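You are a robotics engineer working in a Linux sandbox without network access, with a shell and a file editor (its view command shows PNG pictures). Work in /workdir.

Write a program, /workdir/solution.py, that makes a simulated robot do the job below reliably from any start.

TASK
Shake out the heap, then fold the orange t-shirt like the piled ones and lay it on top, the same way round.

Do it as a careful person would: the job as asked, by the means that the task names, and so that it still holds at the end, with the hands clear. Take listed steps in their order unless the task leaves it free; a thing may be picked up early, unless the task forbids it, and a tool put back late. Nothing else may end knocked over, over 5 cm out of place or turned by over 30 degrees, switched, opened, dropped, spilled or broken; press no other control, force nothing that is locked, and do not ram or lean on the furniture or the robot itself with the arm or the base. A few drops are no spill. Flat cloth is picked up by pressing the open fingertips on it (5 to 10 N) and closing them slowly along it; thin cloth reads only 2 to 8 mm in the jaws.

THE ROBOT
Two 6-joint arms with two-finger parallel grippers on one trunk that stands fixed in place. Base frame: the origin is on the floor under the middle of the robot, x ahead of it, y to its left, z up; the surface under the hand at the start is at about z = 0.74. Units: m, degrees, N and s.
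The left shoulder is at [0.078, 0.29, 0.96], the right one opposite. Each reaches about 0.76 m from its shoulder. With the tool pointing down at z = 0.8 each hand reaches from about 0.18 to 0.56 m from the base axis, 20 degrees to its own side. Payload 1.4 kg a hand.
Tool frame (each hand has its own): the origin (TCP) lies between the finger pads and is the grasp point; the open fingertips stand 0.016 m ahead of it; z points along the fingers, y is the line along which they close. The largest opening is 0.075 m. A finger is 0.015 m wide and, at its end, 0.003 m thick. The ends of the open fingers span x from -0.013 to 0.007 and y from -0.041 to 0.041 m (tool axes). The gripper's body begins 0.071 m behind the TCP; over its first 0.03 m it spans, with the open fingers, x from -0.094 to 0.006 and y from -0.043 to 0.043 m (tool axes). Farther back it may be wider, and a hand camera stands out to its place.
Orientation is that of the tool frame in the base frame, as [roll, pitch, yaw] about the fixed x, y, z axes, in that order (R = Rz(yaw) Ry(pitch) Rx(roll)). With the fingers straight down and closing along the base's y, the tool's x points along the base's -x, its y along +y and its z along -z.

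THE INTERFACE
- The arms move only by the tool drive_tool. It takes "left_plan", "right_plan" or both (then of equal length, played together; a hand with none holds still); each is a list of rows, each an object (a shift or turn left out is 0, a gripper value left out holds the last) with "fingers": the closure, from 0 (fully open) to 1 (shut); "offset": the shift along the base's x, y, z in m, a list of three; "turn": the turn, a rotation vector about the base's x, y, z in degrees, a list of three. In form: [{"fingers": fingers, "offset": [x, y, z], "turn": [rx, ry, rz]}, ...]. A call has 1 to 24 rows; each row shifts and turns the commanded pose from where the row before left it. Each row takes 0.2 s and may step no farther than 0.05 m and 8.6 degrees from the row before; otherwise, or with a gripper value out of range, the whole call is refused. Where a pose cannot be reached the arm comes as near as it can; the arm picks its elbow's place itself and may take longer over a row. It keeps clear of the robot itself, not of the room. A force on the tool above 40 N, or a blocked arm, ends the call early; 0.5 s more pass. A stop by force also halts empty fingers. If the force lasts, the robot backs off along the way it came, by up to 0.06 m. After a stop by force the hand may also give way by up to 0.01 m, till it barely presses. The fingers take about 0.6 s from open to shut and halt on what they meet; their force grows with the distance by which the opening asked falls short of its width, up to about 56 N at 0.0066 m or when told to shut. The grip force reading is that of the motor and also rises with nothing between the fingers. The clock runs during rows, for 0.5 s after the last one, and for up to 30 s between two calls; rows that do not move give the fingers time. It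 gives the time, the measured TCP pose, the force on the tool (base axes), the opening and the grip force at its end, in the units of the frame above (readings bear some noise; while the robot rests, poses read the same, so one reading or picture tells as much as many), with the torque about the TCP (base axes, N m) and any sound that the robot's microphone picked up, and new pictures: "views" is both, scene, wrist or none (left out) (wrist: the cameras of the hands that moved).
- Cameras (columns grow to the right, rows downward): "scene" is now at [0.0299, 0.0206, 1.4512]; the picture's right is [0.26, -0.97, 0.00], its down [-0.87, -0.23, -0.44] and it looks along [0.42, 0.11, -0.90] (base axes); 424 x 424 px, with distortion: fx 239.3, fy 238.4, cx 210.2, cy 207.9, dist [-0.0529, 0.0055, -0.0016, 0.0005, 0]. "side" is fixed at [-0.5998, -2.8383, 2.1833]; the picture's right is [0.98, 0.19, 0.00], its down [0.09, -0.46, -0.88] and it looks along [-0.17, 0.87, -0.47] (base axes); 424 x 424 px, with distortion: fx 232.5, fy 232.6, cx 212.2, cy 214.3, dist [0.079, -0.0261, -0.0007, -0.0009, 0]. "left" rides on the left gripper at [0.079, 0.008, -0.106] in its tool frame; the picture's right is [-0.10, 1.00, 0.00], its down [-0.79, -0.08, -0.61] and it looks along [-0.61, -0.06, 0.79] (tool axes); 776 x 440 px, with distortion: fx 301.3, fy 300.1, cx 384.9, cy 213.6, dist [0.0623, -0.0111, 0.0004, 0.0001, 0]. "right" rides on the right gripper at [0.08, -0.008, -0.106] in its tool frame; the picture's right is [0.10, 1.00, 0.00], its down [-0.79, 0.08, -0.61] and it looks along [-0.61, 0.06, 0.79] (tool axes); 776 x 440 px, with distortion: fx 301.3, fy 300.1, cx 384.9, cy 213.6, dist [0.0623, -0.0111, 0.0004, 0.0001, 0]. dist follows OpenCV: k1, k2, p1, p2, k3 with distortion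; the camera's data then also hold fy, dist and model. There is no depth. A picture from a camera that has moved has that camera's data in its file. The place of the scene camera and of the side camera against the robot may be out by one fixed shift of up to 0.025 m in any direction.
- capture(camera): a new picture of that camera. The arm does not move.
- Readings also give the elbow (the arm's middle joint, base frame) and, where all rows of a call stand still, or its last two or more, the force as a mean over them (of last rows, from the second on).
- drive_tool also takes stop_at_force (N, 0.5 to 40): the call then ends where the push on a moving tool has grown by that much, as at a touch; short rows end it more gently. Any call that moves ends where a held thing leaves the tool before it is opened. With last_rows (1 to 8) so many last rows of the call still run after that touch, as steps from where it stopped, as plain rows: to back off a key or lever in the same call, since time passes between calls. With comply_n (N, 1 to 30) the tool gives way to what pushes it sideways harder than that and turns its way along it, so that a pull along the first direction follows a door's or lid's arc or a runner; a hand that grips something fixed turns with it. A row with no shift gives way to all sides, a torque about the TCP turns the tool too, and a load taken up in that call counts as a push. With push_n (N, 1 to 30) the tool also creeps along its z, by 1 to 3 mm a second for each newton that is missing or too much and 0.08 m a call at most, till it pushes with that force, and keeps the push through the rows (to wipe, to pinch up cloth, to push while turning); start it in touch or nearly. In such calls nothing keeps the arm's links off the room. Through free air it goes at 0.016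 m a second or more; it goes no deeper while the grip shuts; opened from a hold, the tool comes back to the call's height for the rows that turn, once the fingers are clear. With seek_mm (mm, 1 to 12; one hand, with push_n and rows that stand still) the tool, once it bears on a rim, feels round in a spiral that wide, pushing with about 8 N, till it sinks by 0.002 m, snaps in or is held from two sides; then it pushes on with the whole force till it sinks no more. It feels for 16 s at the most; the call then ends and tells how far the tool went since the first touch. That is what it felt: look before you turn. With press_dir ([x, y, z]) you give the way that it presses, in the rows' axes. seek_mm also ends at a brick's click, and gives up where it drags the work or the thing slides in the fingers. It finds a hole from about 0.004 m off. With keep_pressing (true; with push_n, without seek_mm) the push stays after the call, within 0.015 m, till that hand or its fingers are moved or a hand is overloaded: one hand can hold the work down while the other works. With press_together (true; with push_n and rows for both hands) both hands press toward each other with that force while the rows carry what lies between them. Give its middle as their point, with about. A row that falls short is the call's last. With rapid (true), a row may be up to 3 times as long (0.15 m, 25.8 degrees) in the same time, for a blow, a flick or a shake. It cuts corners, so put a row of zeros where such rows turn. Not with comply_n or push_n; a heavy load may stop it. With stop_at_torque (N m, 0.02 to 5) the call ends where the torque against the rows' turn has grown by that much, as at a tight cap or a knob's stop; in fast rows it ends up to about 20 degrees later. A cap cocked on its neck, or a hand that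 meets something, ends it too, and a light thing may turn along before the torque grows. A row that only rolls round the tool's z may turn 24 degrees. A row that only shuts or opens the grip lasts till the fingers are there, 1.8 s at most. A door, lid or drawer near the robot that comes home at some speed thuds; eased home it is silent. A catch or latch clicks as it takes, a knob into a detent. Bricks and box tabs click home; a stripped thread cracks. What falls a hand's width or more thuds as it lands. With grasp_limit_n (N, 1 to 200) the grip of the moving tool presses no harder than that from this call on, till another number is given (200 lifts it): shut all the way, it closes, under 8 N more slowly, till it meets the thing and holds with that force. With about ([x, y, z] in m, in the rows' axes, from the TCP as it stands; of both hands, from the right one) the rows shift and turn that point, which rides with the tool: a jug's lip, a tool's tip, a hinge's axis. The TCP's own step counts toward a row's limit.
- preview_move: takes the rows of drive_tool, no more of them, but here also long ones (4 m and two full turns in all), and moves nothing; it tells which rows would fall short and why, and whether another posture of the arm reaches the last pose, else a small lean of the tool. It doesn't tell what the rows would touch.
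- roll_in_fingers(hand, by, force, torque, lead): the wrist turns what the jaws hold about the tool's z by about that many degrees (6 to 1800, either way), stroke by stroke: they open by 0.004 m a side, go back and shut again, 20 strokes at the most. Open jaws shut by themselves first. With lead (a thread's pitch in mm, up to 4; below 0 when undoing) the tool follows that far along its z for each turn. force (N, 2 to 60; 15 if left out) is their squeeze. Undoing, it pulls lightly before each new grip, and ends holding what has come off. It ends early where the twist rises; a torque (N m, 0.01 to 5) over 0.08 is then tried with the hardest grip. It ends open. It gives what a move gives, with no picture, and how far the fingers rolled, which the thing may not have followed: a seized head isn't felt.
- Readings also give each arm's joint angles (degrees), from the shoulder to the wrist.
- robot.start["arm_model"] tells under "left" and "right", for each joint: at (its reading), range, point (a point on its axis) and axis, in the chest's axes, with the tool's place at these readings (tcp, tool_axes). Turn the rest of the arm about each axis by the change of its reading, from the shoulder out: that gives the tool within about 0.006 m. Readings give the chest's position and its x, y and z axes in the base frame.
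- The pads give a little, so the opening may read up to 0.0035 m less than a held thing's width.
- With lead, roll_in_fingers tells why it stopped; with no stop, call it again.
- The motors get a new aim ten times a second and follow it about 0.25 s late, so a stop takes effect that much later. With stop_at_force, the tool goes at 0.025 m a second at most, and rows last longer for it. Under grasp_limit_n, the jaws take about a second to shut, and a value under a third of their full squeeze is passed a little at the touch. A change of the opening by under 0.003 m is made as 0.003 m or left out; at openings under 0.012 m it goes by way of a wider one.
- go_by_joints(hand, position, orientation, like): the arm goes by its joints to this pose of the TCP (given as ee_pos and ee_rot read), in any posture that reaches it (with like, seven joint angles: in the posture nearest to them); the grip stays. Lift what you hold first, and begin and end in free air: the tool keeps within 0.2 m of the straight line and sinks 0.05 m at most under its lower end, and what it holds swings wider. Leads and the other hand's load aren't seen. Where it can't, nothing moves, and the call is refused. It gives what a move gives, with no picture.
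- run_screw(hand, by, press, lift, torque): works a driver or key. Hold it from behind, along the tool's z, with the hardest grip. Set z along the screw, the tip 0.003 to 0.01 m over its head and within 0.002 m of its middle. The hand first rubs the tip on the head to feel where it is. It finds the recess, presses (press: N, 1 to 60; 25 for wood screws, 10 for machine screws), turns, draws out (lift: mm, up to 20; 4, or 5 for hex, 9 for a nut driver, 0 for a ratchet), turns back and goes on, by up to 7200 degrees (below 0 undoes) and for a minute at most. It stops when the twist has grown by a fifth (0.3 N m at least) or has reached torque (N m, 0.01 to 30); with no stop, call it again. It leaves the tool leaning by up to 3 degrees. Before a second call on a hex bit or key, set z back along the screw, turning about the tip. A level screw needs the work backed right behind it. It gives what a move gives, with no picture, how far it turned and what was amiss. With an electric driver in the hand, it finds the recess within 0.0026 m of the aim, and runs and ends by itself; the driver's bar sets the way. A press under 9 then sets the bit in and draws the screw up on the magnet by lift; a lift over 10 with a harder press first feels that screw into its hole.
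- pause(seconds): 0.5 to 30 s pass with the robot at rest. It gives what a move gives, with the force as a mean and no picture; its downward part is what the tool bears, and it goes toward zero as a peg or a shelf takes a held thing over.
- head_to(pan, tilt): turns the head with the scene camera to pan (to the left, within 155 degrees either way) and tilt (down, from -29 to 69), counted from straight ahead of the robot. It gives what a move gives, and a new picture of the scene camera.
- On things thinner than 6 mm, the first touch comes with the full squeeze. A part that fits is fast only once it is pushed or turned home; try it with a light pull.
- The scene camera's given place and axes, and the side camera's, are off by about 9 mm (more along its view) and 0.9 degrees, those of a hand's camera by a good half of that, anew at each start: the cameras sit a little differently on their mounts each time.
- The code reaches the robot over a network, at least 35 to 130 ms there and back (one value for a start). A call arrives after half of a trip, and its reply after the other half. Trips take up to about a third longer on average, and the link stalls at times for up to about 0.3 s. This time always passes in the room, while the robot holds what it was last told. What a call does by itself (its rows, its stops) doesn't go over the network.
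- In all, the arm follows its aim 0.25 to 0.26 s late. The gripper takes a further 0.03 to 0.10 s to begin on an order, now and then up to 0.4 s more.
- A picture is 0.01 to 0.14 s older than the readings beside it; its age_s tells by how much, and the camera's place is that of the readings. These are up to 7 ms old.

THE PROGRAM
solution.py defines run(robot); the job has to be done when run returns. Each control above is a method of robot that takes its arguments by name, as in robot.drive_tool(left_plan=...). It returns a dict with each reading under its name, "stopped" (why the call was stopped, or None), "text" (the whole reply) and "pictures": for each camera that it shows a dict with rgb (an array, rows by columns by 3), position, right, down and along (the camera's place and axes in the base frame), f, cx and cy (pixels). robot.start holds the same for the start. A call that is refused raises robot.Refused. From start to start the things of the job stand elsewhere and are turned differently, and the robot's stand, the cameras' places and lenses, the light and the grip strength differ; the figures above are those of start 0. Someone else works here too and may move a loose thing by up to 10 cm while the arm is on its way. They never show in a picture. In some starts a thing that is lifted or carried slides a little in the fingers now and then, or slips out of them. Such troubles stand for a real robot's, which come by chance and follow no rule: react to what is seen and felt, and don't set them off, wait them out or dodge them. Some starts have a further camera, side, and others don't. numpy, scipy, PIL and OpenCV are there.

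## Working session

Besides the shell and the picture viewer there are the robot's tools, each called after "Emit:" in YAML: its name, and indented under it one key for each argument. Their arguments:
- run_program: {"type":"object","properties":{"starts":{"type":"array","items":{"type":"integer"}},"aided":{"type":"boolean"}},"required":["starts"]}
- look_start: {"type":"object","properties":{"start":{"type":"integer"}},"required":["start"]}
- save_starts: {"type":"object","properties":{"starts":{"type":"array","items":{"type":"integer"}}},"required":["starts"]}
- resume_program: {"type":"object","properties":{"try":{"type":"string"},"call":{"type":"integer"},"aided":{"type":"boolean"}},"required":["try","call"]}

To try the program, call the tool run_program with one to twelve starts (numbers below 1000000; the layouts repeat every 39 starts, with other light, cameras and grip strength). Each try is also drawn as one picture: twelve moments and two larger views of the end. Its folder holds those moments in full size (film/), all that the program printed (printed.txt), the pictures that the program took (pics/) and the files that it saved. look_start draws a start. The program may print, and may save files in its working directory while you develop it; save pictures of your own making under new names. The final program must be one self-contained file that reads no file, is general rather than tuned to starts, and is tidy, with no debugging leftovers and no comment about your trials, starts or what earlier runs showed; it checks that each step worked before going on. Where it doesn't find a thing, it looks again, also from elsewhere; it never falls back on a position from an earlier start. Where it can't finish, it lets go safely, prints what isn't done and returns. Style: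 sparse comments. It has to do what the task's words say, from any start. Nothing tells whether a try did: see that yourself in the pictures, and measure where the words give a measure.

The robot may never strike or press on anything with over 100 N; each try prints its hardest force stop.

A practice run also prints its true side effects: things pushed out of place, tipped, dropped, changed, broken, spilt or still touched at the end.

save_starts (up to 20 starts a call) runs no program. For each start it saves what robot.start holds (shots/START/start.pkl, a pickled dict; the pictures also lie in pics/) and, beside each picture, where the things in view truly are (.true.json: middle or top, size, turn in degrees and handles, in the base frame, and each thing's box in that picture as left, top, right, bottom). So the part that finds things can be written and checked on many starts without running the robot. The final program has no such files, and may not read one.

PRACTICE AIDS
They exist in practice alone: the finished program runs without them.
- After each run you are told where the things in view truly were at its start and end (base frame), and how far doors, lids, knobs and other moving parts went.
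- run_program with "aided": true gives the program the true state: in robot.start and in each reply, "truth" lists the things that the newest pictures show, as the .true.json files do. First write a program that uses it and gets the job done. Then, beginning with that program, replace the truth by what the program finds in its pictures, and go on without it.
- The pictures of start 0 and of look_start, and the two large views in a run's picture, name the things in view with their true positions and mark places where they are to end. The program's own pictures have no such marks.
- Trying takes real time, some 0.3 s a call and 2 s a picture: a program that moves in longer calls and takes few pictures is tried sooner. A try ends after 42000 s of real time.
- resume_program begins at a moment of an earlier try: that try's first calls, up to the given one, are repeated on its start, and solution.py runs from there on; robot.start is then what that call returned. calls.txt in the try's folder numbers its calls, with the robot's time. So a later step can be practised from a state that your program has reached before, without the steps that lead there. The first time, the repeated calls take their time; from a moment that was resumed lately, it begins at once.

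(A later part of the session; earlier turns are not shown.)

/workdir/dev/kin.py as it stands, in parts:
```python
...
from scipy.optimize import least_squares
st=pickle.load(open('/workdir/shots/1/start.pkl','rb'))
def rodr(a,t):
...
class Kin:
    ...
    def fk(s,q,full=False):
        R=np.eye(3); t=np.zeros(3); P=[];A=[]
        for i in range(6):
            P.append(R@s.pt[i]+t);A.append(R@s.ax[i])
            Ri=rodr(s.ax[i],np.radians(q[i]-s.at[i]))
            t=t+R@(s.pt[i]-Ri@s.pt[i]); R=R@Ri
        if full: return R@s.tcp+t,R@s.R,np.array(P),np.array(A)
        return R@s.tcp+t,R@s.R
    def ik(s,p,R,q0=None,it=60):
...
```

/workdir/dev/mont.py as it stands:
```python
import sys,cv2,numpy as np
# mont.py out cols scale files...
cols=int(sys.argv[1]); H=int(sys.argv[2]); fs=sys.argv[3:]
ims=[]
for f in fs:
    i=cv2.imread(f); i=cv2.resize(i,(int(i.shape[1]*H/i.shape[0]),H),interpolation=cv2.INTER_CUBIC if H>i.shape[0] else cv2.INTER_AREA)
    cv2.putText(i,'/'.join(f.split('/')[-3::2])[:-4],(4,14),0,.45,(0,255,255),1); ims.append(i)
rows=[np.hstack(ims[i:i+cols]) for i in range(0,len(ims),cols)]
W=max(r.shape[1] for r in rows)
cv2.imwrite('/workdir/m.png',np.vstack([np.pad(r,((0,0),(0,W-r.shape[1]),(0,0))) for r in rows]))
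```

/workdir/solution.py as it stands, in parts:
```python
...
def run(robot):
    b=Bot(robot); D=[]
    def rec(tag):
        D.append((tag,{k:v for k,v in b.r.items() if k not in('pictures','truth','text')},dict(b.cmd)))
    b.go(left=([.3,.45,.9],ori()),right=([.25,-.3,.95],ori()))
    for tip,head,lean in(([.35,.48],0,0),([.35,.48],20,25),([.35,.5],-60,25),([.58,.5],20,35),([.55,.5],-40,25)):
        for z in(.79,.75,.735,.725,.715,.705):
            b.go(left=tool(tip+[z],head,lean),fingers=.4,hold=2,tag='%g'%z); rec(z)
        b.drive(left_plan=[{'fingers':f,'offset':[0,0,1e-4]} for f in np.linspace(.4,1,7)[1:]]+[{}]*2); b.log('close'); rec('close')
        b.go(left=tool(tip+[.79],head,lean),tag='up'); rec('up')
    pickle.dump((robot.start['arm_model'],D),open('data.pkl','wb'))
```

```bash
cd /workdir; cat > dev/fitk.py <<'E'
import sys; sys.path.insert(0,'dev')
from kin import *
for s in(0,1,5,17):
    m,D=pickle.load(open(f'runs/006_start{s}/data.pkl','rb'))
    k=Kin(m['left']); print(s)
    for tag,r,cmd in D[:13]:
        if r['stopped']: break
        q=np.array(r['left_joint angles'])[[0,1,3,4,5,6]]
        p,R,P,A=k.fk(q,True)
        pm=np.array(r['left_ee_pos']); Rm=Rot.from_euler('xyz',r['left_ee_rot'],degrees=True).as_matrix()
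        qm,_=k.ik(pm,Rm,q); qc,_=k.ik(*cmd['left'],q)
        F=np.array(r.get('left_mean force',r['left_force'])); T=np.array(r['left_ft_torque'])
        tau=np.cross(A,p-P)@F+A@T
        print('%6s'%tag,((p-pm)*1e3).round(1),'dq',(qm-qc).round(2),'tau',tau.round(2),'F',F)
E
python3 dev/fitk.py
```

```text
0
  0.79 [ 0.2 -0.3  0.1] dq [ 0.37 -0.87  1.56 -0.91  0.22  0.57] tau [ 0.17  0.63  1.56  1.03 -0.09  0.13] F [-3.22 -2.62  0.12]
  0.75 [ 0.5 -0.  -0. ] dq [ 0.19 -0.71  0.19 -0.38  0.21  0.39] tau [ 0.22 -0.43 -0.29 -0.02 -0.06  0.05] F [ 0.56 -0.5   1.19]
 0.735 [-0.6  0.2  0.1] dq [ 0.17 -0.87  0.08 -0.01  0.25  0.37] tau [ 0.19 -1.47 -0.53  0.21  0.05  0.07] F [-0.36 -0.96  4.61]
 0.725 [ 0.2  0.5 -0.2] dq [ 0.15 -2.35 -0.04  1.58  0.25  0.35] tau [ 0.35 -2.79 -1.06  0.5   0.15  0.02] F [-0.39 -1.32  9.08]
 0.715 [-0.4 -0.1  0. ] dq [ 0.13 -3.63 -0.38  3.29  0.3   0.33] tau [ 0.47 -3.7  -0.28  1.53  0.22  0.14] F [-3.73 -3.85 14.09]
 0.705 [-0.   0.2  0.1] dq [ 0.12 -4.85 -0.82  5.26  0.35  0.32] tau [ 0.58 -5.33 -0.81  1.86  0.35  0.14] F [-4.35 -4.52 19.37]
 close [0.5 0.  0.2] dq [ 0.28 -4.45 -1.57  5.38  0.79  0.48] tau [ 0.38 -5.42 -1.65  1.33  0.09  0.08] F [-2.11 -2.52 18.3 ]
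    up [-0.1 -0.2 -0.1] dq [0.29 0.74 0.02 0.13 0.46 0.49] tau [ 0.6   0.72  0.43 -0.09 -0.31  0.12] F [ 0.7 -1.8 -2.3]
  0.79 [-0.  -0.2 -0.3] dq [ 0.31  0.55 -0.48  0.57  0.34 -0.5 ] tau [ 0.28 -0.18 -1.14 -0.76 -0.12 -0.04] F [ 3.32  1.2  -1.2 ]
  0.75 [-0.3 -0.1 -0.1] dq [ 0.27 -0.78  0.09  0.21  0.28 -0.43] tau [ 0.22 -0.68 -0.79 -0.35 -0.12 -0.01] F [1.24 0.09 1.48]
 0.735 [0.6 0.5 0.5] dq [ 0.19 -2.05 -0.18  1.61 -0.01 -0.31] tau [-0.1  -2.9  -0.63  0.32 -0.25  0.01] F [-3.79 -1.55 12.07]
 0.725 [ 0.2 -0.1 -0.1] dq [ 0.14 -4.05 -0.4   3.86 -0.13 -0.36] tau [-0.02 -5.48 -1.18  0.6  -0.27 -0.05] F [-6.82 -3.43 22.88]
 0.715 [-0.2  0.1  0.1] dq [ 0.08 -5.68 -0.58  5.99 -0.18 -0.44] tau [-0.19 -7.76 -1.28  1.05 -0.21 -0.04] F [-10.64  -5.28  33.11]
1
  0.79 [-0.1 -0.2  0.2] dq [ 0.4  -0.52  0.5  -0.06  0.18  0.6 ] tau [ 0.12  0.47  1.45  1.   -0.09  0.16] F [-3.26 -2.59  0.48]
  0.75 [ 0.4 -0.1  0.4] dq [ 0.28 -0.82 -0.16  0.22  0.17  0.48] tau [ 0.14 -0.28  0.07  0.22 -0.03  0.06] F [-0.34 -0.79  1.3 ]
 0.735 [-0.6  0.   0.2] dq [ 0.28 -0.62 -0.37  0.32  0.21  0.48] tau [ 0.15 -1.18 -0.4   0.24 -0.06  0.05] F [-0.27 -0.73  3.9 ]
 0.725 [-0.1  0.3  0.1] dq [ 0.28 -2.02 -0.57  1.92  0.21  0.48] tau [ 0.15 -2.09 -0.41  0.78 -0.05  0.08] F [-1.25 -1.34  7.81]
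 0.715 [-0.2 -0.1  0.1] dq [ 0.22 -3.28 -0.9   3.64  0.17  0.42] tau [-0.05 -3.62 -0.47  1.53 -0.03  0.1 ] F [-3.31 -1.95 13.9 ]
 0.705 [ 0.2 -0.1  0.1] dq [ 0.24 -4.41 -1.48  5.75  0.27  0.44] tau [ 0.47 -5.18 -0.97  1.82  0.13  0.14] F [-3.49 -3.68 18.88]
 close [-0.1 -0.1 -0.1] dq [ 0.4  -4.36 -1.68  5.64  0.13  0.5 ] tau [ 0.39 -5.6  -2.02  1.23  0.08  0.06] F [-1.03 -1.87 18.66]
    up [ 0.  -0.   0.1] dq [ 0.21  0.68  0.38 -0.3   0.06  0.51] tau [ 0.13  0.41  0.02 -0.25 -0.07  0.04] F [ 0.8 -0.1 -1.7]
  0.79 [0.4 0.4 0.4] dq [ 0.43  0.53 -0.14  0.23  0.45 -0.03] tau [ 0.07 -0.18 -1.22 -0.78  0.05 -0.06] F [ 3.3   1.8  -1.21]
  0.75 [-0.4 -0.6  0. ] dq [ 0.19 -0.33  0.02 -0.17  0.32 -0.14] tau [ 0.24 -0.57 -0.35 -0.07 -0.1  -0.02] F [ 0.24 -0.54  1.97]
 0.735 [-0.4 -0.4 -0.3] dq [ 0.06 -2.42 -0.32  2.13 -0.03 -0.15] tau [-0.08 -3.4  -0.86  0.37 -0.21  0.04] F [-3.92 -1.86 14.22]
 0.725 [ 0.4 -0.1  0.4] dq [ 0.02 -4.3  -0.44  4.18 -0.24 -0.19] tau [-0.32 -5.97 -1.03  0.9  -0.26 -0.02] F [-8.61 -3.46 25.69]
 0.715 [ 0.2 -0.5  0. ] dq [ 0.   -5.75 -0.59  6.3  -0.3  -0.18] tau [-0.27 -7.97 -1.2   1.23 -0.25 -0.07] F [-11.37  -5.21  34.47]
5
  0.79 [ 0.2 -0.   0. ] dq [ 0.32 -0.77  0.85 -0.04  0.13  0.22] tau [ 0.05  0.71  1.72  1.14 -0.07  0.13] F [-3.71 -2.53  0.1 ]
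  0.75 [-0.4 -0.2 -0.2] dq [ 0.23 -0.64 -0.21  0.23  0.12  0.13] tau [ 0.13 -0.51 -0.36 -0.   -0.07  0.04] F [ 0.59 -0.19  1.47]
 0.735 [0.2 0.1 0.4] dq [ 0.21 -0.78 -0.2   0.35  0.12  0.11] tau [ 0.03 -1.09 -0.49  0.15 -0.    0.02] F [-0.02 -0.16  3.43]
 0.725 [ 0.4 -0.  -0. ] dq [ 0.19 -2.25 -0.39  2.01  0.12  0.09] tau [-0.04 -2.47 -0.66  0.76  0.01  0.09] F [-1.29 -0.84  8.82]
 0.715 [ 0.3 -0.1  0.2] dq [ 0.21 -3.65 -0.68  3.79  0.16  0.11] tau [-0.14 -3.81 -0.5   1.6   0.07  0.08] F [-3.7  -1.8  14.62]
 0.705 [ 0.4 -0.2  0.1] dq [ 0.2  -4.99 -1.03  5.71  0.17  0.1 ] tau [ 0.08 -5.4  -0.98  2.09 -0.06  0.12] F [-3.95 -2.72 20.24]
 close [-0.1 -0.3  0.1] dq [ 0.46 -4.41 -2.    6.91 -0.75  0.66] tau [ 0.62 -5.75 -1.84  1.45 -0.03  0.19] F [-1.43 -3.1  19.52]
    up [-0.   0.3  0.1] dq [ 0.24  0.68  0.21  0.11 -0.38  0.14] tau [ 0.09  1.01  1.09  0.34 -0.15  0.08] F [-1.5 -1.3 -2.3]
  0.79 [0.2 0.3 0.4] dq [ 0.23  0.43 -0.4   0.33  0.27 -0.28] tau [ 0.08 -0.27 -1.32 -0.83  0.   -0.02] F [ 3.45  1.82 -0.98]
  0.75 [-0.3 -0.2  0.1] dq [ 0.21 -0.62 -0.5   0.65  0.24 -0.31] tau [ 0.15 -0.63 -0.34 -0.05 -0.04  0.02] F [ 0.06 -0.55  2.2 ]
 0.735 [0.7 0.1 0.5] dq [ 0.21 -0.65 -0.14  0.41  0.3  -0.23] tau [ 0.07 -0.65 -0.5  -0.16 -0.01  0.01] F [ 0.42 -0.05  1.98]
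 0.725 [ 0.5 -0.2  0.5] dq [ 0.07 -2.35 -0.29  2.13  0.01 -0.34] tau [-0.29 -3.01 -0.55  0.32 -0.12 -0.  ] F [-4.24 -1.3  12.63]
 0.715 [ 0.  -0.1 -0.1] dq [-0.08 -4.45 -0.4   4.34 -0.48 -0.29] tau [-0.24 -5.57 -0.34  0.9  -0.21 -0.03] F [-9.29 -4.36 24.32]
17
  0.79 [-0.4 -0.1 -0.1] dq [ 0.02 -0.24 -0.25  0.48  0.45  0.22] tau [ 0.03  0.62  1.46  0.91 -0.02  0.11] F [-3.28 -2.18 -0.14]
  0.75 [-0.2  0.   0.2] dq [-0.07 -0.26 -0.92  0.72  0.43  0.12] tau [ 0.07 -0.33  0.02  0.22  0.03  0.04] F [-0.35 -0.54  1.44]
 0.735 [ 0.2  0.1 -0.2] dq [-0.08 -0.31 -1.1   1.04  0.48  0.12] tau [ 0.13 -1.2  -0.44  0.23  0.07 -0.01] F [-0.27 -0.5   3.88]
 0.725 [-0.1  0.2  0. ] dq [-0.03 -1.63 -1.38  2.64  0.48  0.07] tau [ 0.14 -2.56 -0.82  0.59  0.22  0.04] F [-0.97 -1.07  8.54]
 0.715 [ 0.4 -0.2  0.1] dq [ 0.06 -3.01 -1.56  4.28  0.75  0.16] tau [ 0.07 -3.66 -0.5   1.38  0.39  0.06] F [-3.5  -2.34 13.49]
 0.705 [-0.1 -0.2 -0.3] dq [ 0.21 -4.42 -1.59  5.72  1.2   0.41] tau [ 0.26 -5.43 -1.03  1.77  0.44  0.12] F [-4.19 -3.43 19.35]
 close [ 0.3 -0.  -0. ] dq [ 0.11 -4.33 -1.86  5.07  1.89  0.19] tau [ 0.09 -5.66 -2.39  0.97  0.34  0.02] F [-0.38 -0.64 18.19]
    up [ 0.1 -0.2 -0.4] dq [ 0.17  0.48  0.63 -0.14  0.73  0.28] tau [ 0.07  0.64  0.36 -0.1  -0.04  0.04] F [ 0.  -0.3 -2.1]
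  0.79 [ 0.1 -0.2  0.3] dq [ 0.24  0.38 -0.12  0.29  0.27 -0.38] tau [ 0.12  0.11 -0.48 -0.39  0.01 -0.06] F [ 1.77  0.77 -1.36]
  0.75 [-0.1 -0.2 -0.1] dq [-0.02 -0.61 -0.49  0.73  0.21 -0.44] tau [ 0.29 -0.53 -0.35 -0.09 -0.1  -0.02] F [ 0.4  -0.66  1.72]
 0.735 [ 0.  -0.2 -0.2] dq [-0.06 -1.75 -0.47  1.86  0.19 -0.47] tau [ 0.15 -2.69 -0.79  0.09  0.03  0.02] F [-2.34 -2.17 10.46]
 0.725 [ 0.1  0.  -0.2] dq [-0.01 -3.71 -0.64  3.98  0.26 -0.33] tau [-0.   -4.68 -0.79  0.61  0.18  0.03] F [-5.92 -4.04 19.74]
 0.715 [ 0.3 -0.1  0.1] dq [-0.05 -5.63 -0.81  6.07  0.26 -0.1 ] tau [ 0.03 -7.1  -0.85  1.07  0.27  0.  ] F [-10.01  -6.72  30.41]
```

```bash
cd /workdir; cat > dev/vis.py <<'E'
import numpy as np, cv2, json
def load(p):
    c=json.load(open(p[:-4]+'.json')); c={k:(np.array(v) if isinstance(v,list) else v) for k,v in c.items()}
    c['rgb']=cv2.imread(p)[:,:,::-1].copy(); return c
def project(c,P):
    d=np.asarray(P,float)-c['position']; z=d@c['along']; x=d@c['right']/z; y=d@c['down']/z
    k1,k2,p1,p2,k3=c['dist']; r=x*x+y*y; g=1+k1*r+k2*r*r
    u=c['f']*(x*g+2*p1*x*y+p2*(r+2*x*x))+c['cx']; v=c['fy']*(y*g+p1*(r+2*y*y)+2*p2*x*y)+c['cy']
    bad=(z<=0)|(r>3.2)
    return np.stack([np.where(bad,-9,u),np.where(bad,-9,v)],-1)
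def top(c,z=.743,x=(.12,.75),y=(-.6,.45),s=.001):
    X,Y=np.meshgrid(np.arange(x[1],x[0],-s),np.arange(y[1],y[0],-s),indexing='ij')
    uv=project(c,np.stack([X,Y,np.full_like(X,z)],-1)).astype(np.float32)
    return cv2.remap(c['rgb'],uv[...,0],uv[...,1],cv2.INTER_CUBIC)
def grid(im,x,y,s):
    im=im.copy()
    for v in np.arange(np.ceil(x[0]*20)/20,x[1],.05):
        r=int(round((x[1]-v)/s)); im[r:r+1,::4]=255; cv2.putText(im,'%.2f'%v,(2,r-2),0,.35,(255,255,0),1)
    for v in np.arange(np.ceil(y[0]*20)/20,y[1],.05):
        r=int(round((y[1]-v)/s)); im[::4,r:r+1]=255; cv2.putText(im,'%.2f'%v,(r+2,10),0,.35,(255,255,0),1)
    return im
if __name__=='__main__':
    import sys
    x=(.12,.72);y=(-.55,.4);s=.001
    ims=[grid(top(load(f),.745,x,y,s),x,y,s) for f in sys.argv[1:]]
    if len(ims)%2 and len(ims)>1: ims.append(ims[0]*0)
    out=ims[0] if len(ims)==1 else np.vstack([np.hstack(ims[i:i+2]) for i in range(0,len(ims),2)])
    cv2.imwrite('/workdir/m.png',out[:,:,::-1])
E
python3 dev/vis.py runs/004_start0/pics/003_scene.png runs/004_start0/pics/000_left.png runs/004_start0/pics/000_right.png shots/4/pics/000_right.png
```

```text
(no output)
```

View /workdir/m.png

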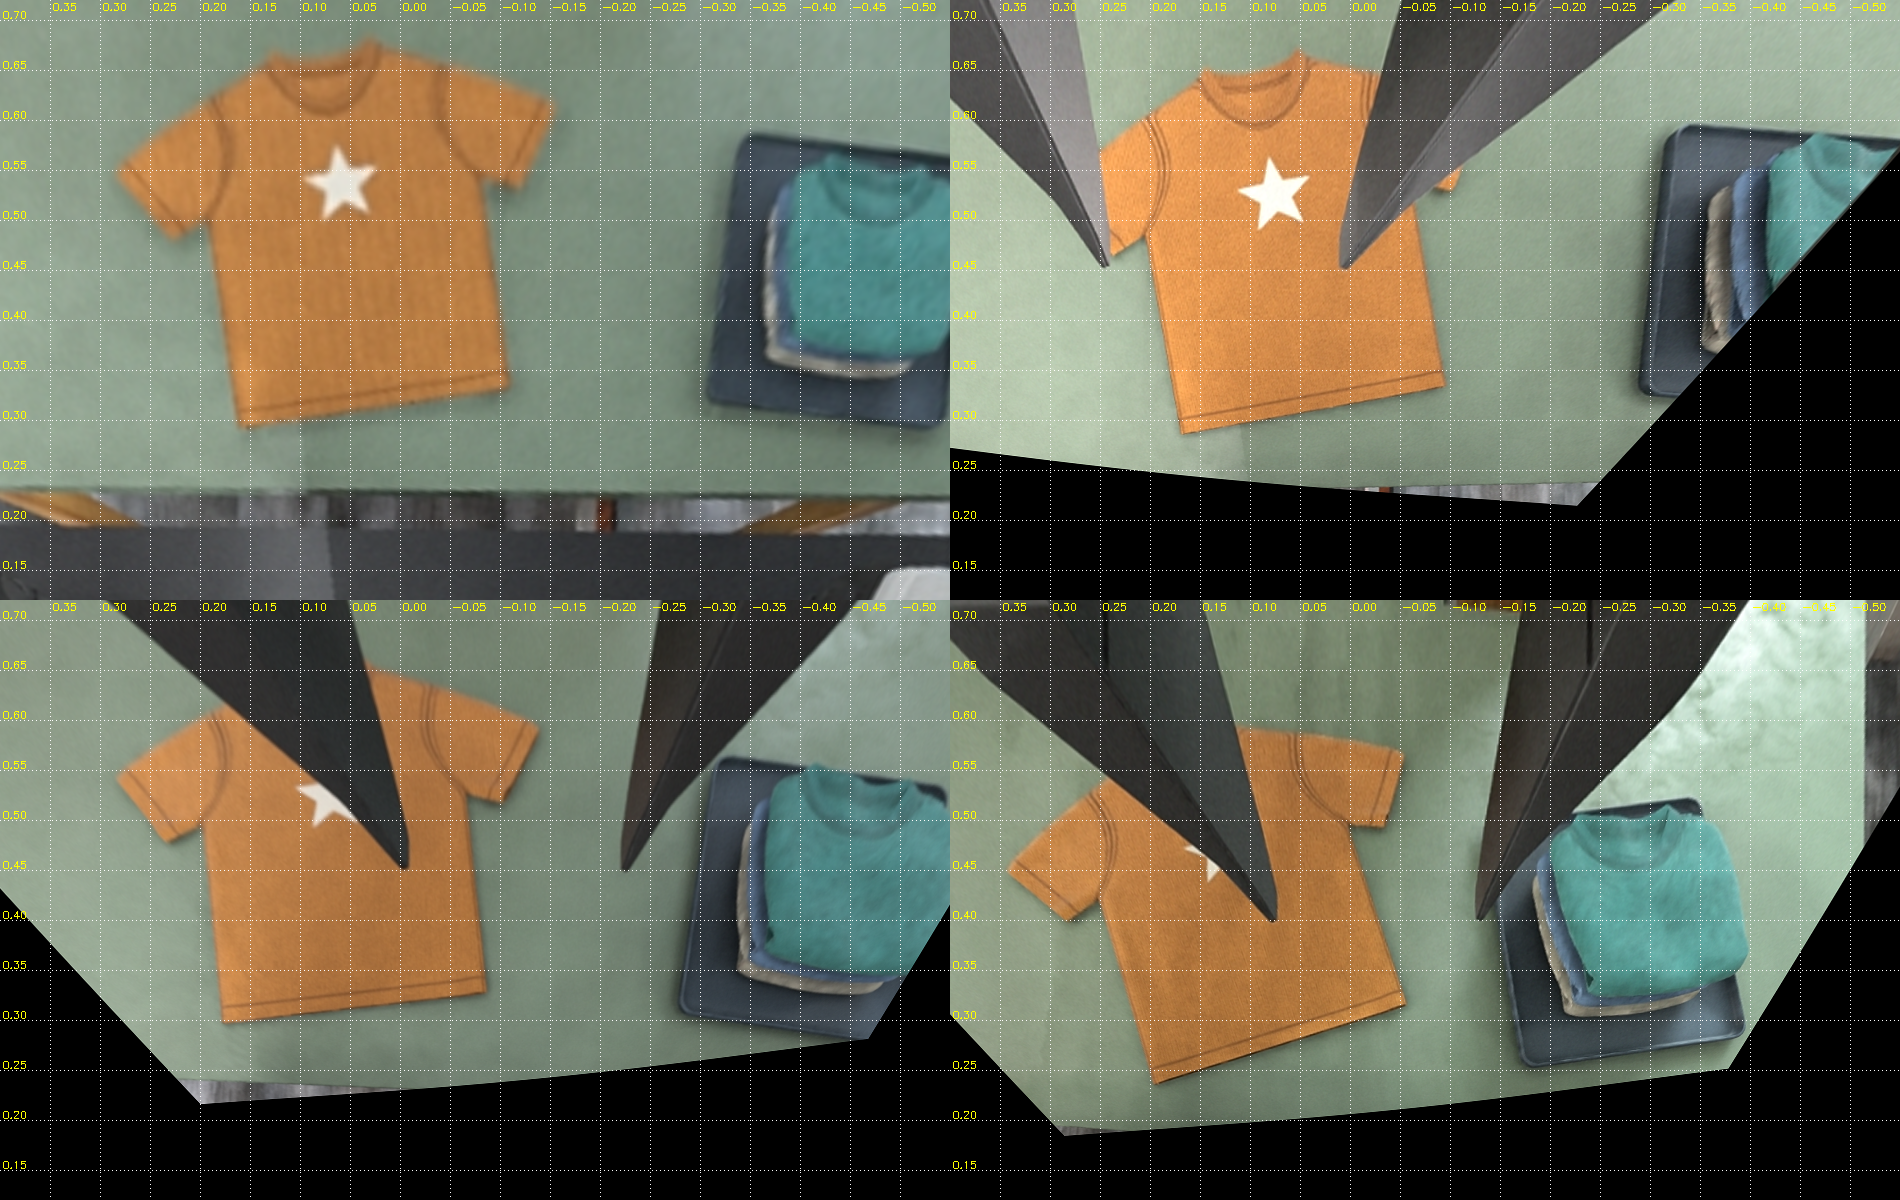

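```bash
cd /workdir; cat > dev/lib1.py <<'E'
import os, time, pickle
import numpy as np, cv2
from scipy.spatial.transform import Rotation as Rot
HANDS=('left','right'); SIDE={'left':1,'right':-1}
DOWN=np.diag([-1.,1,-1]); UP=np.array([0,0,1.]); TABLE=.74; TIP=.016
STIFF=np.array([80,78,80,15,12,12.])
LOG=open('log.txt','w')
def log(*a): print(*a,file=LOG,flush=True)
def rv(v): return Rot.from_rotvec(np.radians(v)).as_matrix()
def rvec(R): return np.degrees(Rot.from_matrix(R).as_rotvec())
def unit(deg): return np.array([np.cos(np.radians(deg)),np.sin(np.radians(deg)),0])
def bearing(v): return np.degrees(np.arctan2(v[1],v[0]))
def facing(head,lean,tilt=0):
    """tilt>0 swings the fingertips to the left of the heading"""
    return rv([0,0,head])@rv([tilt,0,0])@rv([0,-lean,0])@DOWN
def at(p,z): return np.array([p[0],p[1],z])
def blend(a,b,s): return a[0]+(b[0]-a[0])*s, rv(rvec(b[1]@a[1].T)*s)@a[1]
class Arm:
    def __init__(s,m,chest):
        j=[0,1,3,4,5,6]
        s.at=np.array(m['at'])[j]; s.rng=np.array(m['range'])[j]
        s.pt=np.array(m['point'])[j]+chest; s.ax=np.array(m['axis'])[j]
        s.ax/=np.linalg.norm(s.ax,axis=1)[:,None]
        s.R=Rot.from_matrix(np.array(m['tool_axes']).T).as_matrix(); s.tip=np.array(m['tcp'])+chest+TIP*s.R[:,2]
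    def fk(s,q):
        R=np.eye(3); t=np.zeros(3); P=[];A=[]
        for pt,ax,Ri in zip(s.pt,s.ax,rv(s.ax*(q-s.at)[:,None])):
            P.append(R@pt+t);A.append(R@ax)
            t=t+R@(pt-Ri@pt); R=R@Ri
        return R@s.tip+t,R@s.R,np.array(P),np.array(A)
    def ik(s,p,R,q=None):
        q=s.at.copy() if q is None else q.copy()
        for k in range(50):
            pp,RR,P,A=s.fk(q)
            e=np.r_[p-pp,.2*np.radians(rvec(R@RR.T))]
            if np.linalg.norm(e)<2e-4: break
            J=np.vstack([np.cross(A,pp-P).T,.2*A.T])
            dq=np.degrees(J.T@np.linalg.solve(J@J.T+1e-4*np.eye(6),e))
            q=np.clip(q+dq*min(1,20/np.abs(dq).max()),s.rng[:,0],s.rng[:,1])
        return q,np.linalg.norm(e)
    def pressing(s,pose,n):
        q,_=s.ik(*pose); p,R,P,A=s.fk(q)
        p2,R2=s.fk(q+np.degrees(np.cross(A,p-P)@(-n*UP)/STIFF))[:2]
        return pose[0]+p2-p,R2@R.T@pose[1]
class Bot:
    def __init__(s,robot,model=None):
        s.robot=robot; s.r=robot.start; s.t0=time.time()
        model=robot.start.get('arm_model') or model
        s.arm={h:Arm(model[h],[0,0,.96]) for h in HANDS}
        s.cmd={h:s.pose(h) for h in HANDS}
        s.floor={h:TABLE+.002 for h in HANDS}
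    def pose(s,h):
        R=Rot.from_euler('xyz',s.r[h+'_ee_rot'],degrees=True).as_matrix()
        return np.array(s.r[h+'_ee_pos'])+TIP*R[:,2],R
    def log(s,tag='',hands=HANDS):
        r=s.r
        log('%-10s t=%.1f real=%.0f'%(tag,r['time'],time.time()-s.t0),r['stopped'] or '')
        for h in hands:
            p,R=s.pose(h); cp,cR=s.cmd[h]
            log('    ',h[0],p.round(3),'err',((p-cp)*1000).round(0),rvec(R@cR.T).round(0),'F',r.get(h+'_mean force',r[h+'_force']),'gap',r[h+'_finger_gap'],r[h+'_grip_force'])
        if r['stopped']: print(tag,r['stopped'][:150])
    def play(s,steps,views=None,tag='',**k):
        """steps: list of {hand:(tip,R[,fingers])}"""
        for i in range(0,len(steps),24):
            plans={}
            for st in steps[i:i+24]:
                for h,w in st.items():
                    p0,R0=s.cmd[h]; p,R=w[:2]
                    row={'offset':(p-TIP*R[:,2]-p0+TIP*R0[:,2]).tolist(),'turn':rvec(R@R0.T).tolist()}
                    if len(w)>2 and w[2] is not None: row['fingers']=float(w[2])
                    plans.setdefault(h+'_plan',[]).append(row); s.cmd[h]=(p,R)
            if views and i+24>=len(steps): k['views']=views
            s.r=s.robot.drive_tool(**plans,**k)
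            if s.r['stopped']: break
        for h in steps[0]:
            e=max(s.arm[h].ik(*st[h][:2])[1] for st in steps[::3]+steps[-1:])
            if e>.003: log('  !! unreachable',h,round(e,3)); print(tag,'unreachable',h,round(e,3))
        s.log(tag,list(steps[0]))
        if s.r['stopped']:
            for h in steps[0]: s.cmd[h]=s.pose(h)
        return not s.r['stopped']
    def route(s,*ways,speed=.2,rate=40,fingers=None,start=None):
        """ways: dicts hand->pose; resampled to rows at even speed"""
        keys=[dict(start or {h:s.cmd[h] for h in ways[0]})]+list(ways)
        cost=[max(max(np.linalg.norm(b[h][0]-a[h][0])/speed,np.linalg.norm(rvec(b[h][1]@a[h][1].T))/rate,1e-6) for h in b) for a,b in zip(keys,keys[1:])]
        T=np.r_[0,np.cumsum(cost)]; n=max(1,int(np.ceil(T[-1]/.2))); out=[]
        for t in np.linspace(0,T[-1],n+1)[1:]:
            i=min(np.searchsorted(T,t)-1,len(cost)-1)
            out.append({h:(*blend(keys[i][h],keys[i+1][h],(t-T[i])/cost[i]),fingers) for h in keys[i+1]})
        return out
    def go(s,*ways,views=None,tag='go',hold=0,**k):
        st=s.route(*ways,**k); return s.play(st+st[-1:]*hold,views,tag)
    def pinch(s,tg,opening=.045,force=6,views=None,rows=6):
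        f0=1-opening/.075
        s.go({h:(at(p,s.floor[h]+.035),R) for h,(p,R) in tg.items()},fingers=f0,tag='over')
        z={h:s.floor[h] for h in tg}
        for k in range(4):
            aim={h:s.arm[h].pressing((at(p,z[h]),R),force) for h,(p,R) in tg.items()}
            s.go(aim,speed=.07,hold=2,tag='press')
            F={h:s.r.get(h+'_mean force',s.r[h+'_force'])[2] for h in tg}
            if all(force-1.5<f<force+5 for f in F.values()): break
            for h in tg:
                if not force-1.5<F[h]<force+5: z[h]=s.pose(h)[0][2]-(.002 if F[h]<force else 0)
        if views: s.look(views,tg)
        s.play([{h:(aim[h][0]+UP*1e-4*(i%2),aim[h][1],min(1,f0+(1-f0)*(i+1)/rows)) for h in tg} for i in range(rows+2)],views,'close')
        for h in tg: s.floor[h]=s.pose(h)[0][2]
        return {h:(at(p,s.floor[h]),R) for h,(p,R) in tg.items()}
    def look(s,views,hands):
        for c in hands: s.robot.capture(camera=c)
    def truth(s):
        for t in s.r.get('truth',[]):
            if 'orange' in t['name']:
                log('   truth',{k:v for k,v in t.items() if k not in('name','corners')}); return t
    def park(s,views='scene',hands=HANDS):
        s.go({h:(np.array([.27,.40*SIDE[h],.93]),facing(0,10)) for h in hands},speed=.24,views=views,tag='park')
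E
python3 - <<'E'
import pickle
st=pickle.load(open('/workdir/shots/1/start.pkl','rb'))
open('/workdir/dev/lib1.py','a').write('MODEL='+repr(st['arm_model'])+'\n')
E
cat > dev/e3.py <<'E'
def run(robot):
    print(os.getcwd())
    b=Bot(robot); T=b.truth()
    c=np.array(T['own_corners'])
    if c[0,1]<c[1,1]: c=c[[1,0,3,2]]
    hem=(c[0]+c[1])/2; ang=bearing(np.array(T['neck'])-hem); ax=unit(ang); lf=unit(ang+90)
    b.r=robot.head_to(pan=0,tilt=62)
    tg={h:(hem+SIDE[h]*lf*.112+ax*.010,facing(ang-85*SIDE[h],27)) for h in HANDS}
    b.go({h:(at(p,.85),R) for h,(p,R) in tg.items()})
    g=b.pinch(tg)
    half=.112; y0=0.03
    def both(x,z,fwd,lean=27,head=85): return {h:(np.array([x,y0+SIDE[h]*half,z]),rv([0,-fwd,0])@facing(-head*SIDE[h],lean)) for h in HANDS}
    b.go({h:(p+UP*.06+ax*.02,R) for h,(p,R) in g.items()},both(.38,.98,15),both(.36,1.14,35),speed=.2,views='both',tag='lift'); b.truth()
    rows=[]
    for i in range(3): rows+=[both(.39,1.17,35),both(.34,1.12,35)]
    b.play(rows+[both(.36,1.14,35)]*3,views='scene',tag='shake',rapid=True); b.truth()
    b.go(both(.27,1.13,35),speed=.1,hold=3,views='both',tag='back'); b.truth()
    b.go(both(.34,1.07,30),both(.46,.95,22),speed=.17,views='both',tag='lay1'); b.truth()
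    b.go(both(.57,.83,20),both(.61,.765,22),speed=.15,views='both',tag='lay2'); b.truth()
    b.play([{h:(*b.cmd[h],.6) for h in HANDS}],views='both',tag='open')
    b.go(both(.61,.84,22),speed=.12,tag='up'); 
    b.park(); b.truth()
E
cat dev/lib1.py dev/e3.py > solution.py
```

```text
(no output)
```

Emit:
run_program:
  starts: [0]
  aided: true

```text
start 0: the program ran to its end; ended at 34 s after 14 calls; force stops 0; side effects: none; picture: runs/007_start0/film.png
truly, at the start (base frame, m): orange baby t-shirt middle [0.484, 0.076, 0.742], its own corners (two of the hem, then the upper outer ends) [[0.283, 0.18, 0.742], [0.325, -0.085, 0.744], [0.602, -0.117, 0.743], [0.538, 0.296, 0.743]], the middle of its top edge [0.643, 0.1, 0.742], 100% lying open; folded teal t-shirt middle [0.426, -0.403, 0.794], turned -96.0 degrees; folded blue t-shirt middle [0.429, -0.406, 0.774], turned -96.0 degrees; folded cream t-shirt middle [0.426, -0.41, 0.754], turned -97.0 degrees; clothes tray middle [0.428, -0.403, 0.746], turned -96.0 degrees
truly, at the end (base frame, m): orange baby t-shirt middle [0.477, 0.021, 0.751], its own corners (two of the hem, then the upper outer ends) [[0.637, 0.144, 0.755], [0.638, -0.088, 0.753], [0.402, -0.123, 0.741], [0.393, 0.171, 0.754]], the middle of its top edge [0.336, 0.015, 0.742], 78% lying open; folded teal t-shirt middle [0.426, -0.403, 0.794], turned -96.0 degrees; folded blue t-shirt middle [0.429, -0.406, 0.774], turned -96.0 degrees; folded cream t-shirt middle [0.426, -0.41, 0.754], turned -97.0 degrees; clothes tray middle [0.428, -0.403, 0.746], turned -96.0 degrees
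/workdir/runs/007_start0
```

```bash
cd /workdir; d=$(ls -d runs/*|tail -1); cut -c1-260 $d/log.txt; python3 dev/mont.py 4 480 $d/pics/0{01,02,03,04,05,06,07,08,09,10,11,12,13,14,15,16,17}_scene.png 2>/dev/null || python3 dev/mont.py 4 480 $(ls $d/pics/*_scene.png|tail -n +2)
```

```text
   truth {'centre': [0.484, 0.076, 0.742], 'top_z': 0.749, 'own_corners': [[0.283, 0.18, 0.742], [0.325, -0.085, 0.744], [0.602, -0.117, 0.743], [0.538, 0.296, 0.743]], 'lies_open': 1.0, 'neck': [0.643, 0.1, 0.742]}
go         t=4.4 real=3 
     l [0.296 0.159 0.851] err [-1. -1.  1.] [0. 0. 0.] F [-1.8, -0.8, -0.2] gap 0.0749 0.1
     r [ 0.333 -0.061  0.855] err [2. 1. 5.] [-0. -1. -0.] F [1.5, 1.1, 0.8] gap 0.0749 0.0
over       t=5.4 real=4 
     l [0.297 0.157 0.78 ] err [ 0. -3.  3.] [-0. -1.  0.] F [0.9, -0.5, 1.9] gap 0.0449 0.1
     r [ 0.334 -0.06   0.782] err [3. 2. 5.] [ 0. -1. -0.] F [0.6, -0.3, 2.3] gap 0.0449 0.1
press      t=7.1 real=20 
     l [0.292 0.161 0.746] err [ 8. -7. 12.] [-2. -2. -0.] F [-5.17, 1.2, 15.57] gap 0.0449 0.1
     r [ 0.327 -0.066  0.742] err [ 8.  8. 13.] [ 2. -1. -0.] F [-2.5, -1.52, 8.0] gap 0.0449 0.1
press      t=8.3 real=29 
     l [0.292 0.161 0.746] err [ 8. -7.  9.] [-2. -2. -0.] F [-3.82, -0.03, 10.96] gap 0.0449 0.0
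     r [ 0.327 -0.066  0.742] err [ 8.  8. 13.] [ 2. -1. -0.] F [-2.53, -1.77, 8.21] gap 0.0449 0.0
close      t=16.1 real=83 
     l [0.299 0.161 0.746] err [15. -8.  9.] [-2. -3. -0.] F [-0.8, 0.1, 5.9] gap 0.0023 56.1
     r [ 0.334 -0.062  0.742] err [15. 12. 13.] [ 2. -3.  0.] F [-0.3, 0.0, 6.1] gap 0.0023 55.9
lift       t=18.9 real=98 
     l [0.359 0.145 1.134] err [-1.  3. -6.] [0. 1. 0.] F [-1.7, 1.3, -5.1] gap 0.0023 56.3
     r [ 0.358 -0.08   1.131] err [-2.  2. -9.] [-0.  1.  0.] F [-2.2, -2.5, -4.6] gap 0.0023 56.2
   truth {'centre': [0.369, 0.029, 0.965], 'top_z': 1.144, 'own_corners': [[0.355, 0.16, 1.132], [0.354, -0.089, 1.137], [0.383, -0.141, 0.866], [0.36, 0.194, 0.859]], 'lies_open': 0.19, 'neck': [0.366, 0.025, 0.805]}
shake      t=21.3 real=110 
     l [0.356 0.142 1.135] err [-4.  0. -5.] [0. 1. 0.] F [-2.26, -0.09, -4.0] gap 0.0023 55.6
     r [ 0.359 -0.087  1.134] err [-1. -5. -6.] [-0.  0. -0.] F [-1.85, -0.91, -3.48] gap 0.0023 56.5
   truth {'centre': [0.366, 0.022, 0.967], 'top_z': 1.146, 'own_corners': [[0.352, 0.156, 1.132], [0.353, -0.094, 1.14], [0.359, -0.13, 0.863], [0.353, 0.165, 0.854]], 'lies_open': 0.17, 'neck': [0.366, 0.016, 0.806]}
back       t=23.4 real=120 
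     l [0.271 0.141 1.131] err [ 1. -1.  1.] [-0.  0. -0.] F [1.39, 0.42, 2.53] gap 0.0023 55.9
     r [ 0.27  -0.079  1.127] err [-0.  3. -3.] [0. 0. 0.] F [1.65, 1.46, 2.35] gap 0.0023 55.8
   truth {'centre': [0.283, 0.029, 0.96], 'top_z': 1.139, 'own_corners': [[0.269, 0.158, 1.128], [0.265, -0.087, 1.132], [0.278, -0.118, 0.855], [0.272, 0.168, 0.85]], 'lies_open': 0.19, 'neck': [0.286, 0.025, 0.8]}
lay1       t=25.6 real=131 
     l [0.457 0.141 0.95 ] err [-3. -1.  0.] [0. 0. 0.] F [-5.2, 1.3, -3.0] gap 0.0023 56.5
     r [ 0.457 -0.084  0.951] err [-3. -2.  1.] [-0.  0.  0.] F [-3.9, -1.7, -0.2] gap 0.0023 56.0
   truth {'centre': [0.423, 0.021, 0.81], 'top_z': 0.965, 'own_corners': [[0.453, 0.154, 0.95], [0.454, -0.092, 0.958], [0.401, -0.13, 0.741], [0.389, 0.173, 0.745]], 'lies_open': 0.35, 'neck': [0.336, 0.015, 0.742]}
lay2       t=28.0 real=143 
     l [0.609 0.142 0.768] err [-1. -0.  3.] [0. 0. 0.] F [-3.4, 0.4, 1.1] gap 0.0023 55.9
     r [ 0.609 -0.081  0.772] err [-1.  1.  7.] [-0. -0. -0.] F [0.6, -0.4, -0.3] gap 0.0023 56.1
   truth {'centre': [0.475, 0.021, 0.752], 'top_z': 0.788, 'own_corners': [[0.606, 0.153, 0.768], [0.606, -0.091, 0.779], [0.403, -0.123, 0.741], [0.394, 0.171, 0.754]], 'lies_open': 0.71, 'neck': [0.336, 0.016, 0.742]}
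open       t=29.5 real=150 
     l [0.609 0.141 0.769] err [-1. -1.  4.] [0. 0. 0.] F [-0.17, 0.17, 0.33] gap 0.03 0.0
     r [ 0.609 -0.082  0.771] err [-1. -0.  6.] [-0. -0. -0.] F [-2.47, -0.41, 0.62] gap 0.03 0.0
up         t=30.9 real=153 
     l [0.607 0.142 0.826] err [ -3.   0. -14.] [ 0.  1. -0.] F [-0.1, -0.8, -2.6] gap 0.03 0.0
     r [ 0.607 -0.083  0.83 ] err [ -3.  -1. -10.] [-1.  1. -0.] F [-6.0, -2.2, -1.4] gap 0.03 0.1
park       t=33.8 real=155 
     l [0.274 0.398 0.931] err [ 4. -2.  1.] [-0. -0. -0.] F [-1.5, 0.6, -1.1] gap 0.03 0.0
     r [ 0.269 -0.399  0.924] err [-1.  1. -6.] [0. 1. 0.] F [1.7, -0.4, -1.0] gap 0.03 0.1
   truth {'centre': [0.477, 0.021, 0.751], 'top_z': 0.787, 'own_corners': [[0.637, 0.144, 0.755], [0.638, -0.088, 0.753], [0.402, -0.123, 0.741], [0.393, 0.171, 0.754]], 'lies_open': 0.78, 'neck': [0.336, 0.015, 0.742]}
```

View /workdir/m.png

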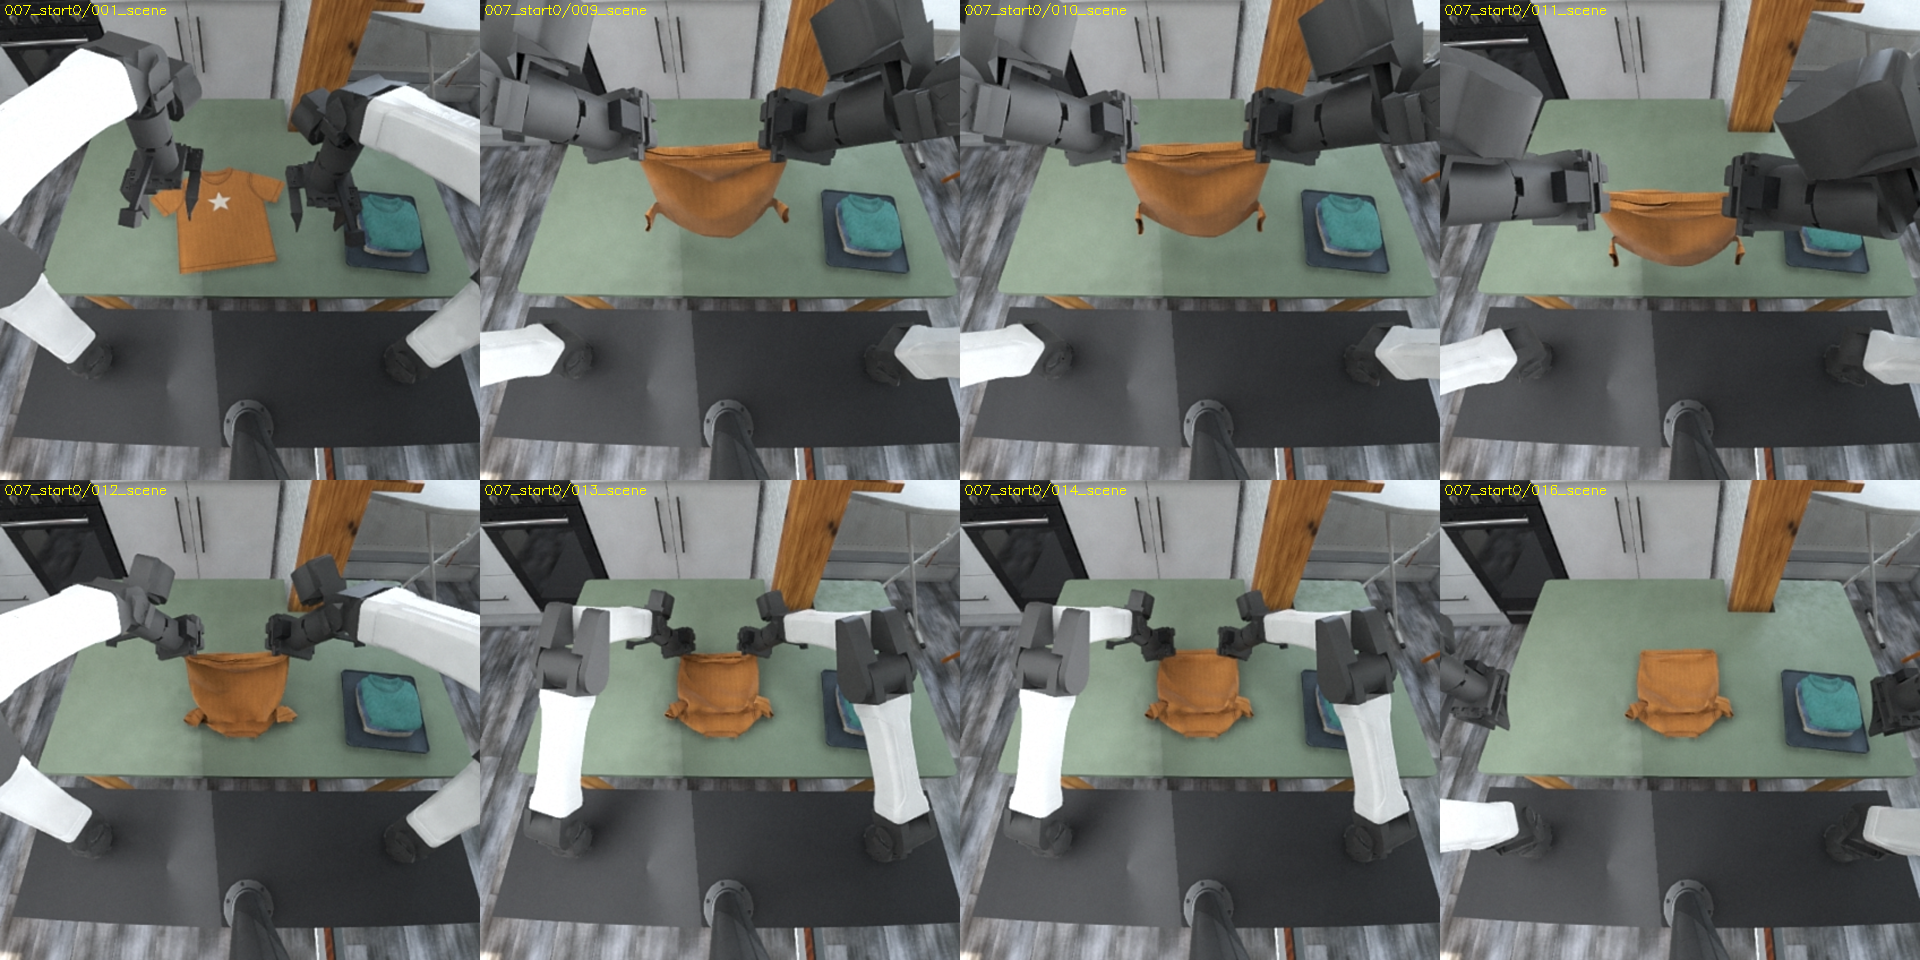

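```bash
cd /workdir; d=runs/007_start0; python3 dev/vis.py $d/pics/016_scene.png; cp m.png top.png; python3 dev/mont.py 2 440 $d/pics/007_{left,right}.png $d/pics/011_{left,right}.png $d/pics/012_{left,right}.png $d/pics/014_left.png ./a/../top.png 2>/dev/null || python3 dev/mont.py 2 440  $d/pics/009_{left,right}.png $d/pics/011_{left,right}.png $d/pics/012_{left,right}.png $d/pics/014_left.png /workdir/top.png; ls $d/pics | grep png | tr '\n' ' '; cat $d/calls.txt
```

```text
000_left.png 000_right.png 000_scene.png 000_side.png 001_scene.png 009_left.png 009_right.png 009_scene.png 010_scene.png 011_left.png 011_right.png 011_scene.png 012_left.png 012_right.png 012_scene.png 013_left.png 013_right.png 013_scene.png 014_left.png 014_right.png 014_scene.png 016_scene.png 1 1.3 s head_to
2 4.4 s drive_tool
3 5.4 s drive_tool
4 7.1 s drive_tool
5 8.3 s drive_tool
6 16.1 s drive_tool
7 18.9 s drive_tool
8 21.3 s drive_tool
9 23.4 s drive_tool
10 25.6 s drive_tool
11 28.0 s drive_tool
12 29.5 s drive_tool
13 30.9 s drive_tool
14 33.8 s drive_tool
```

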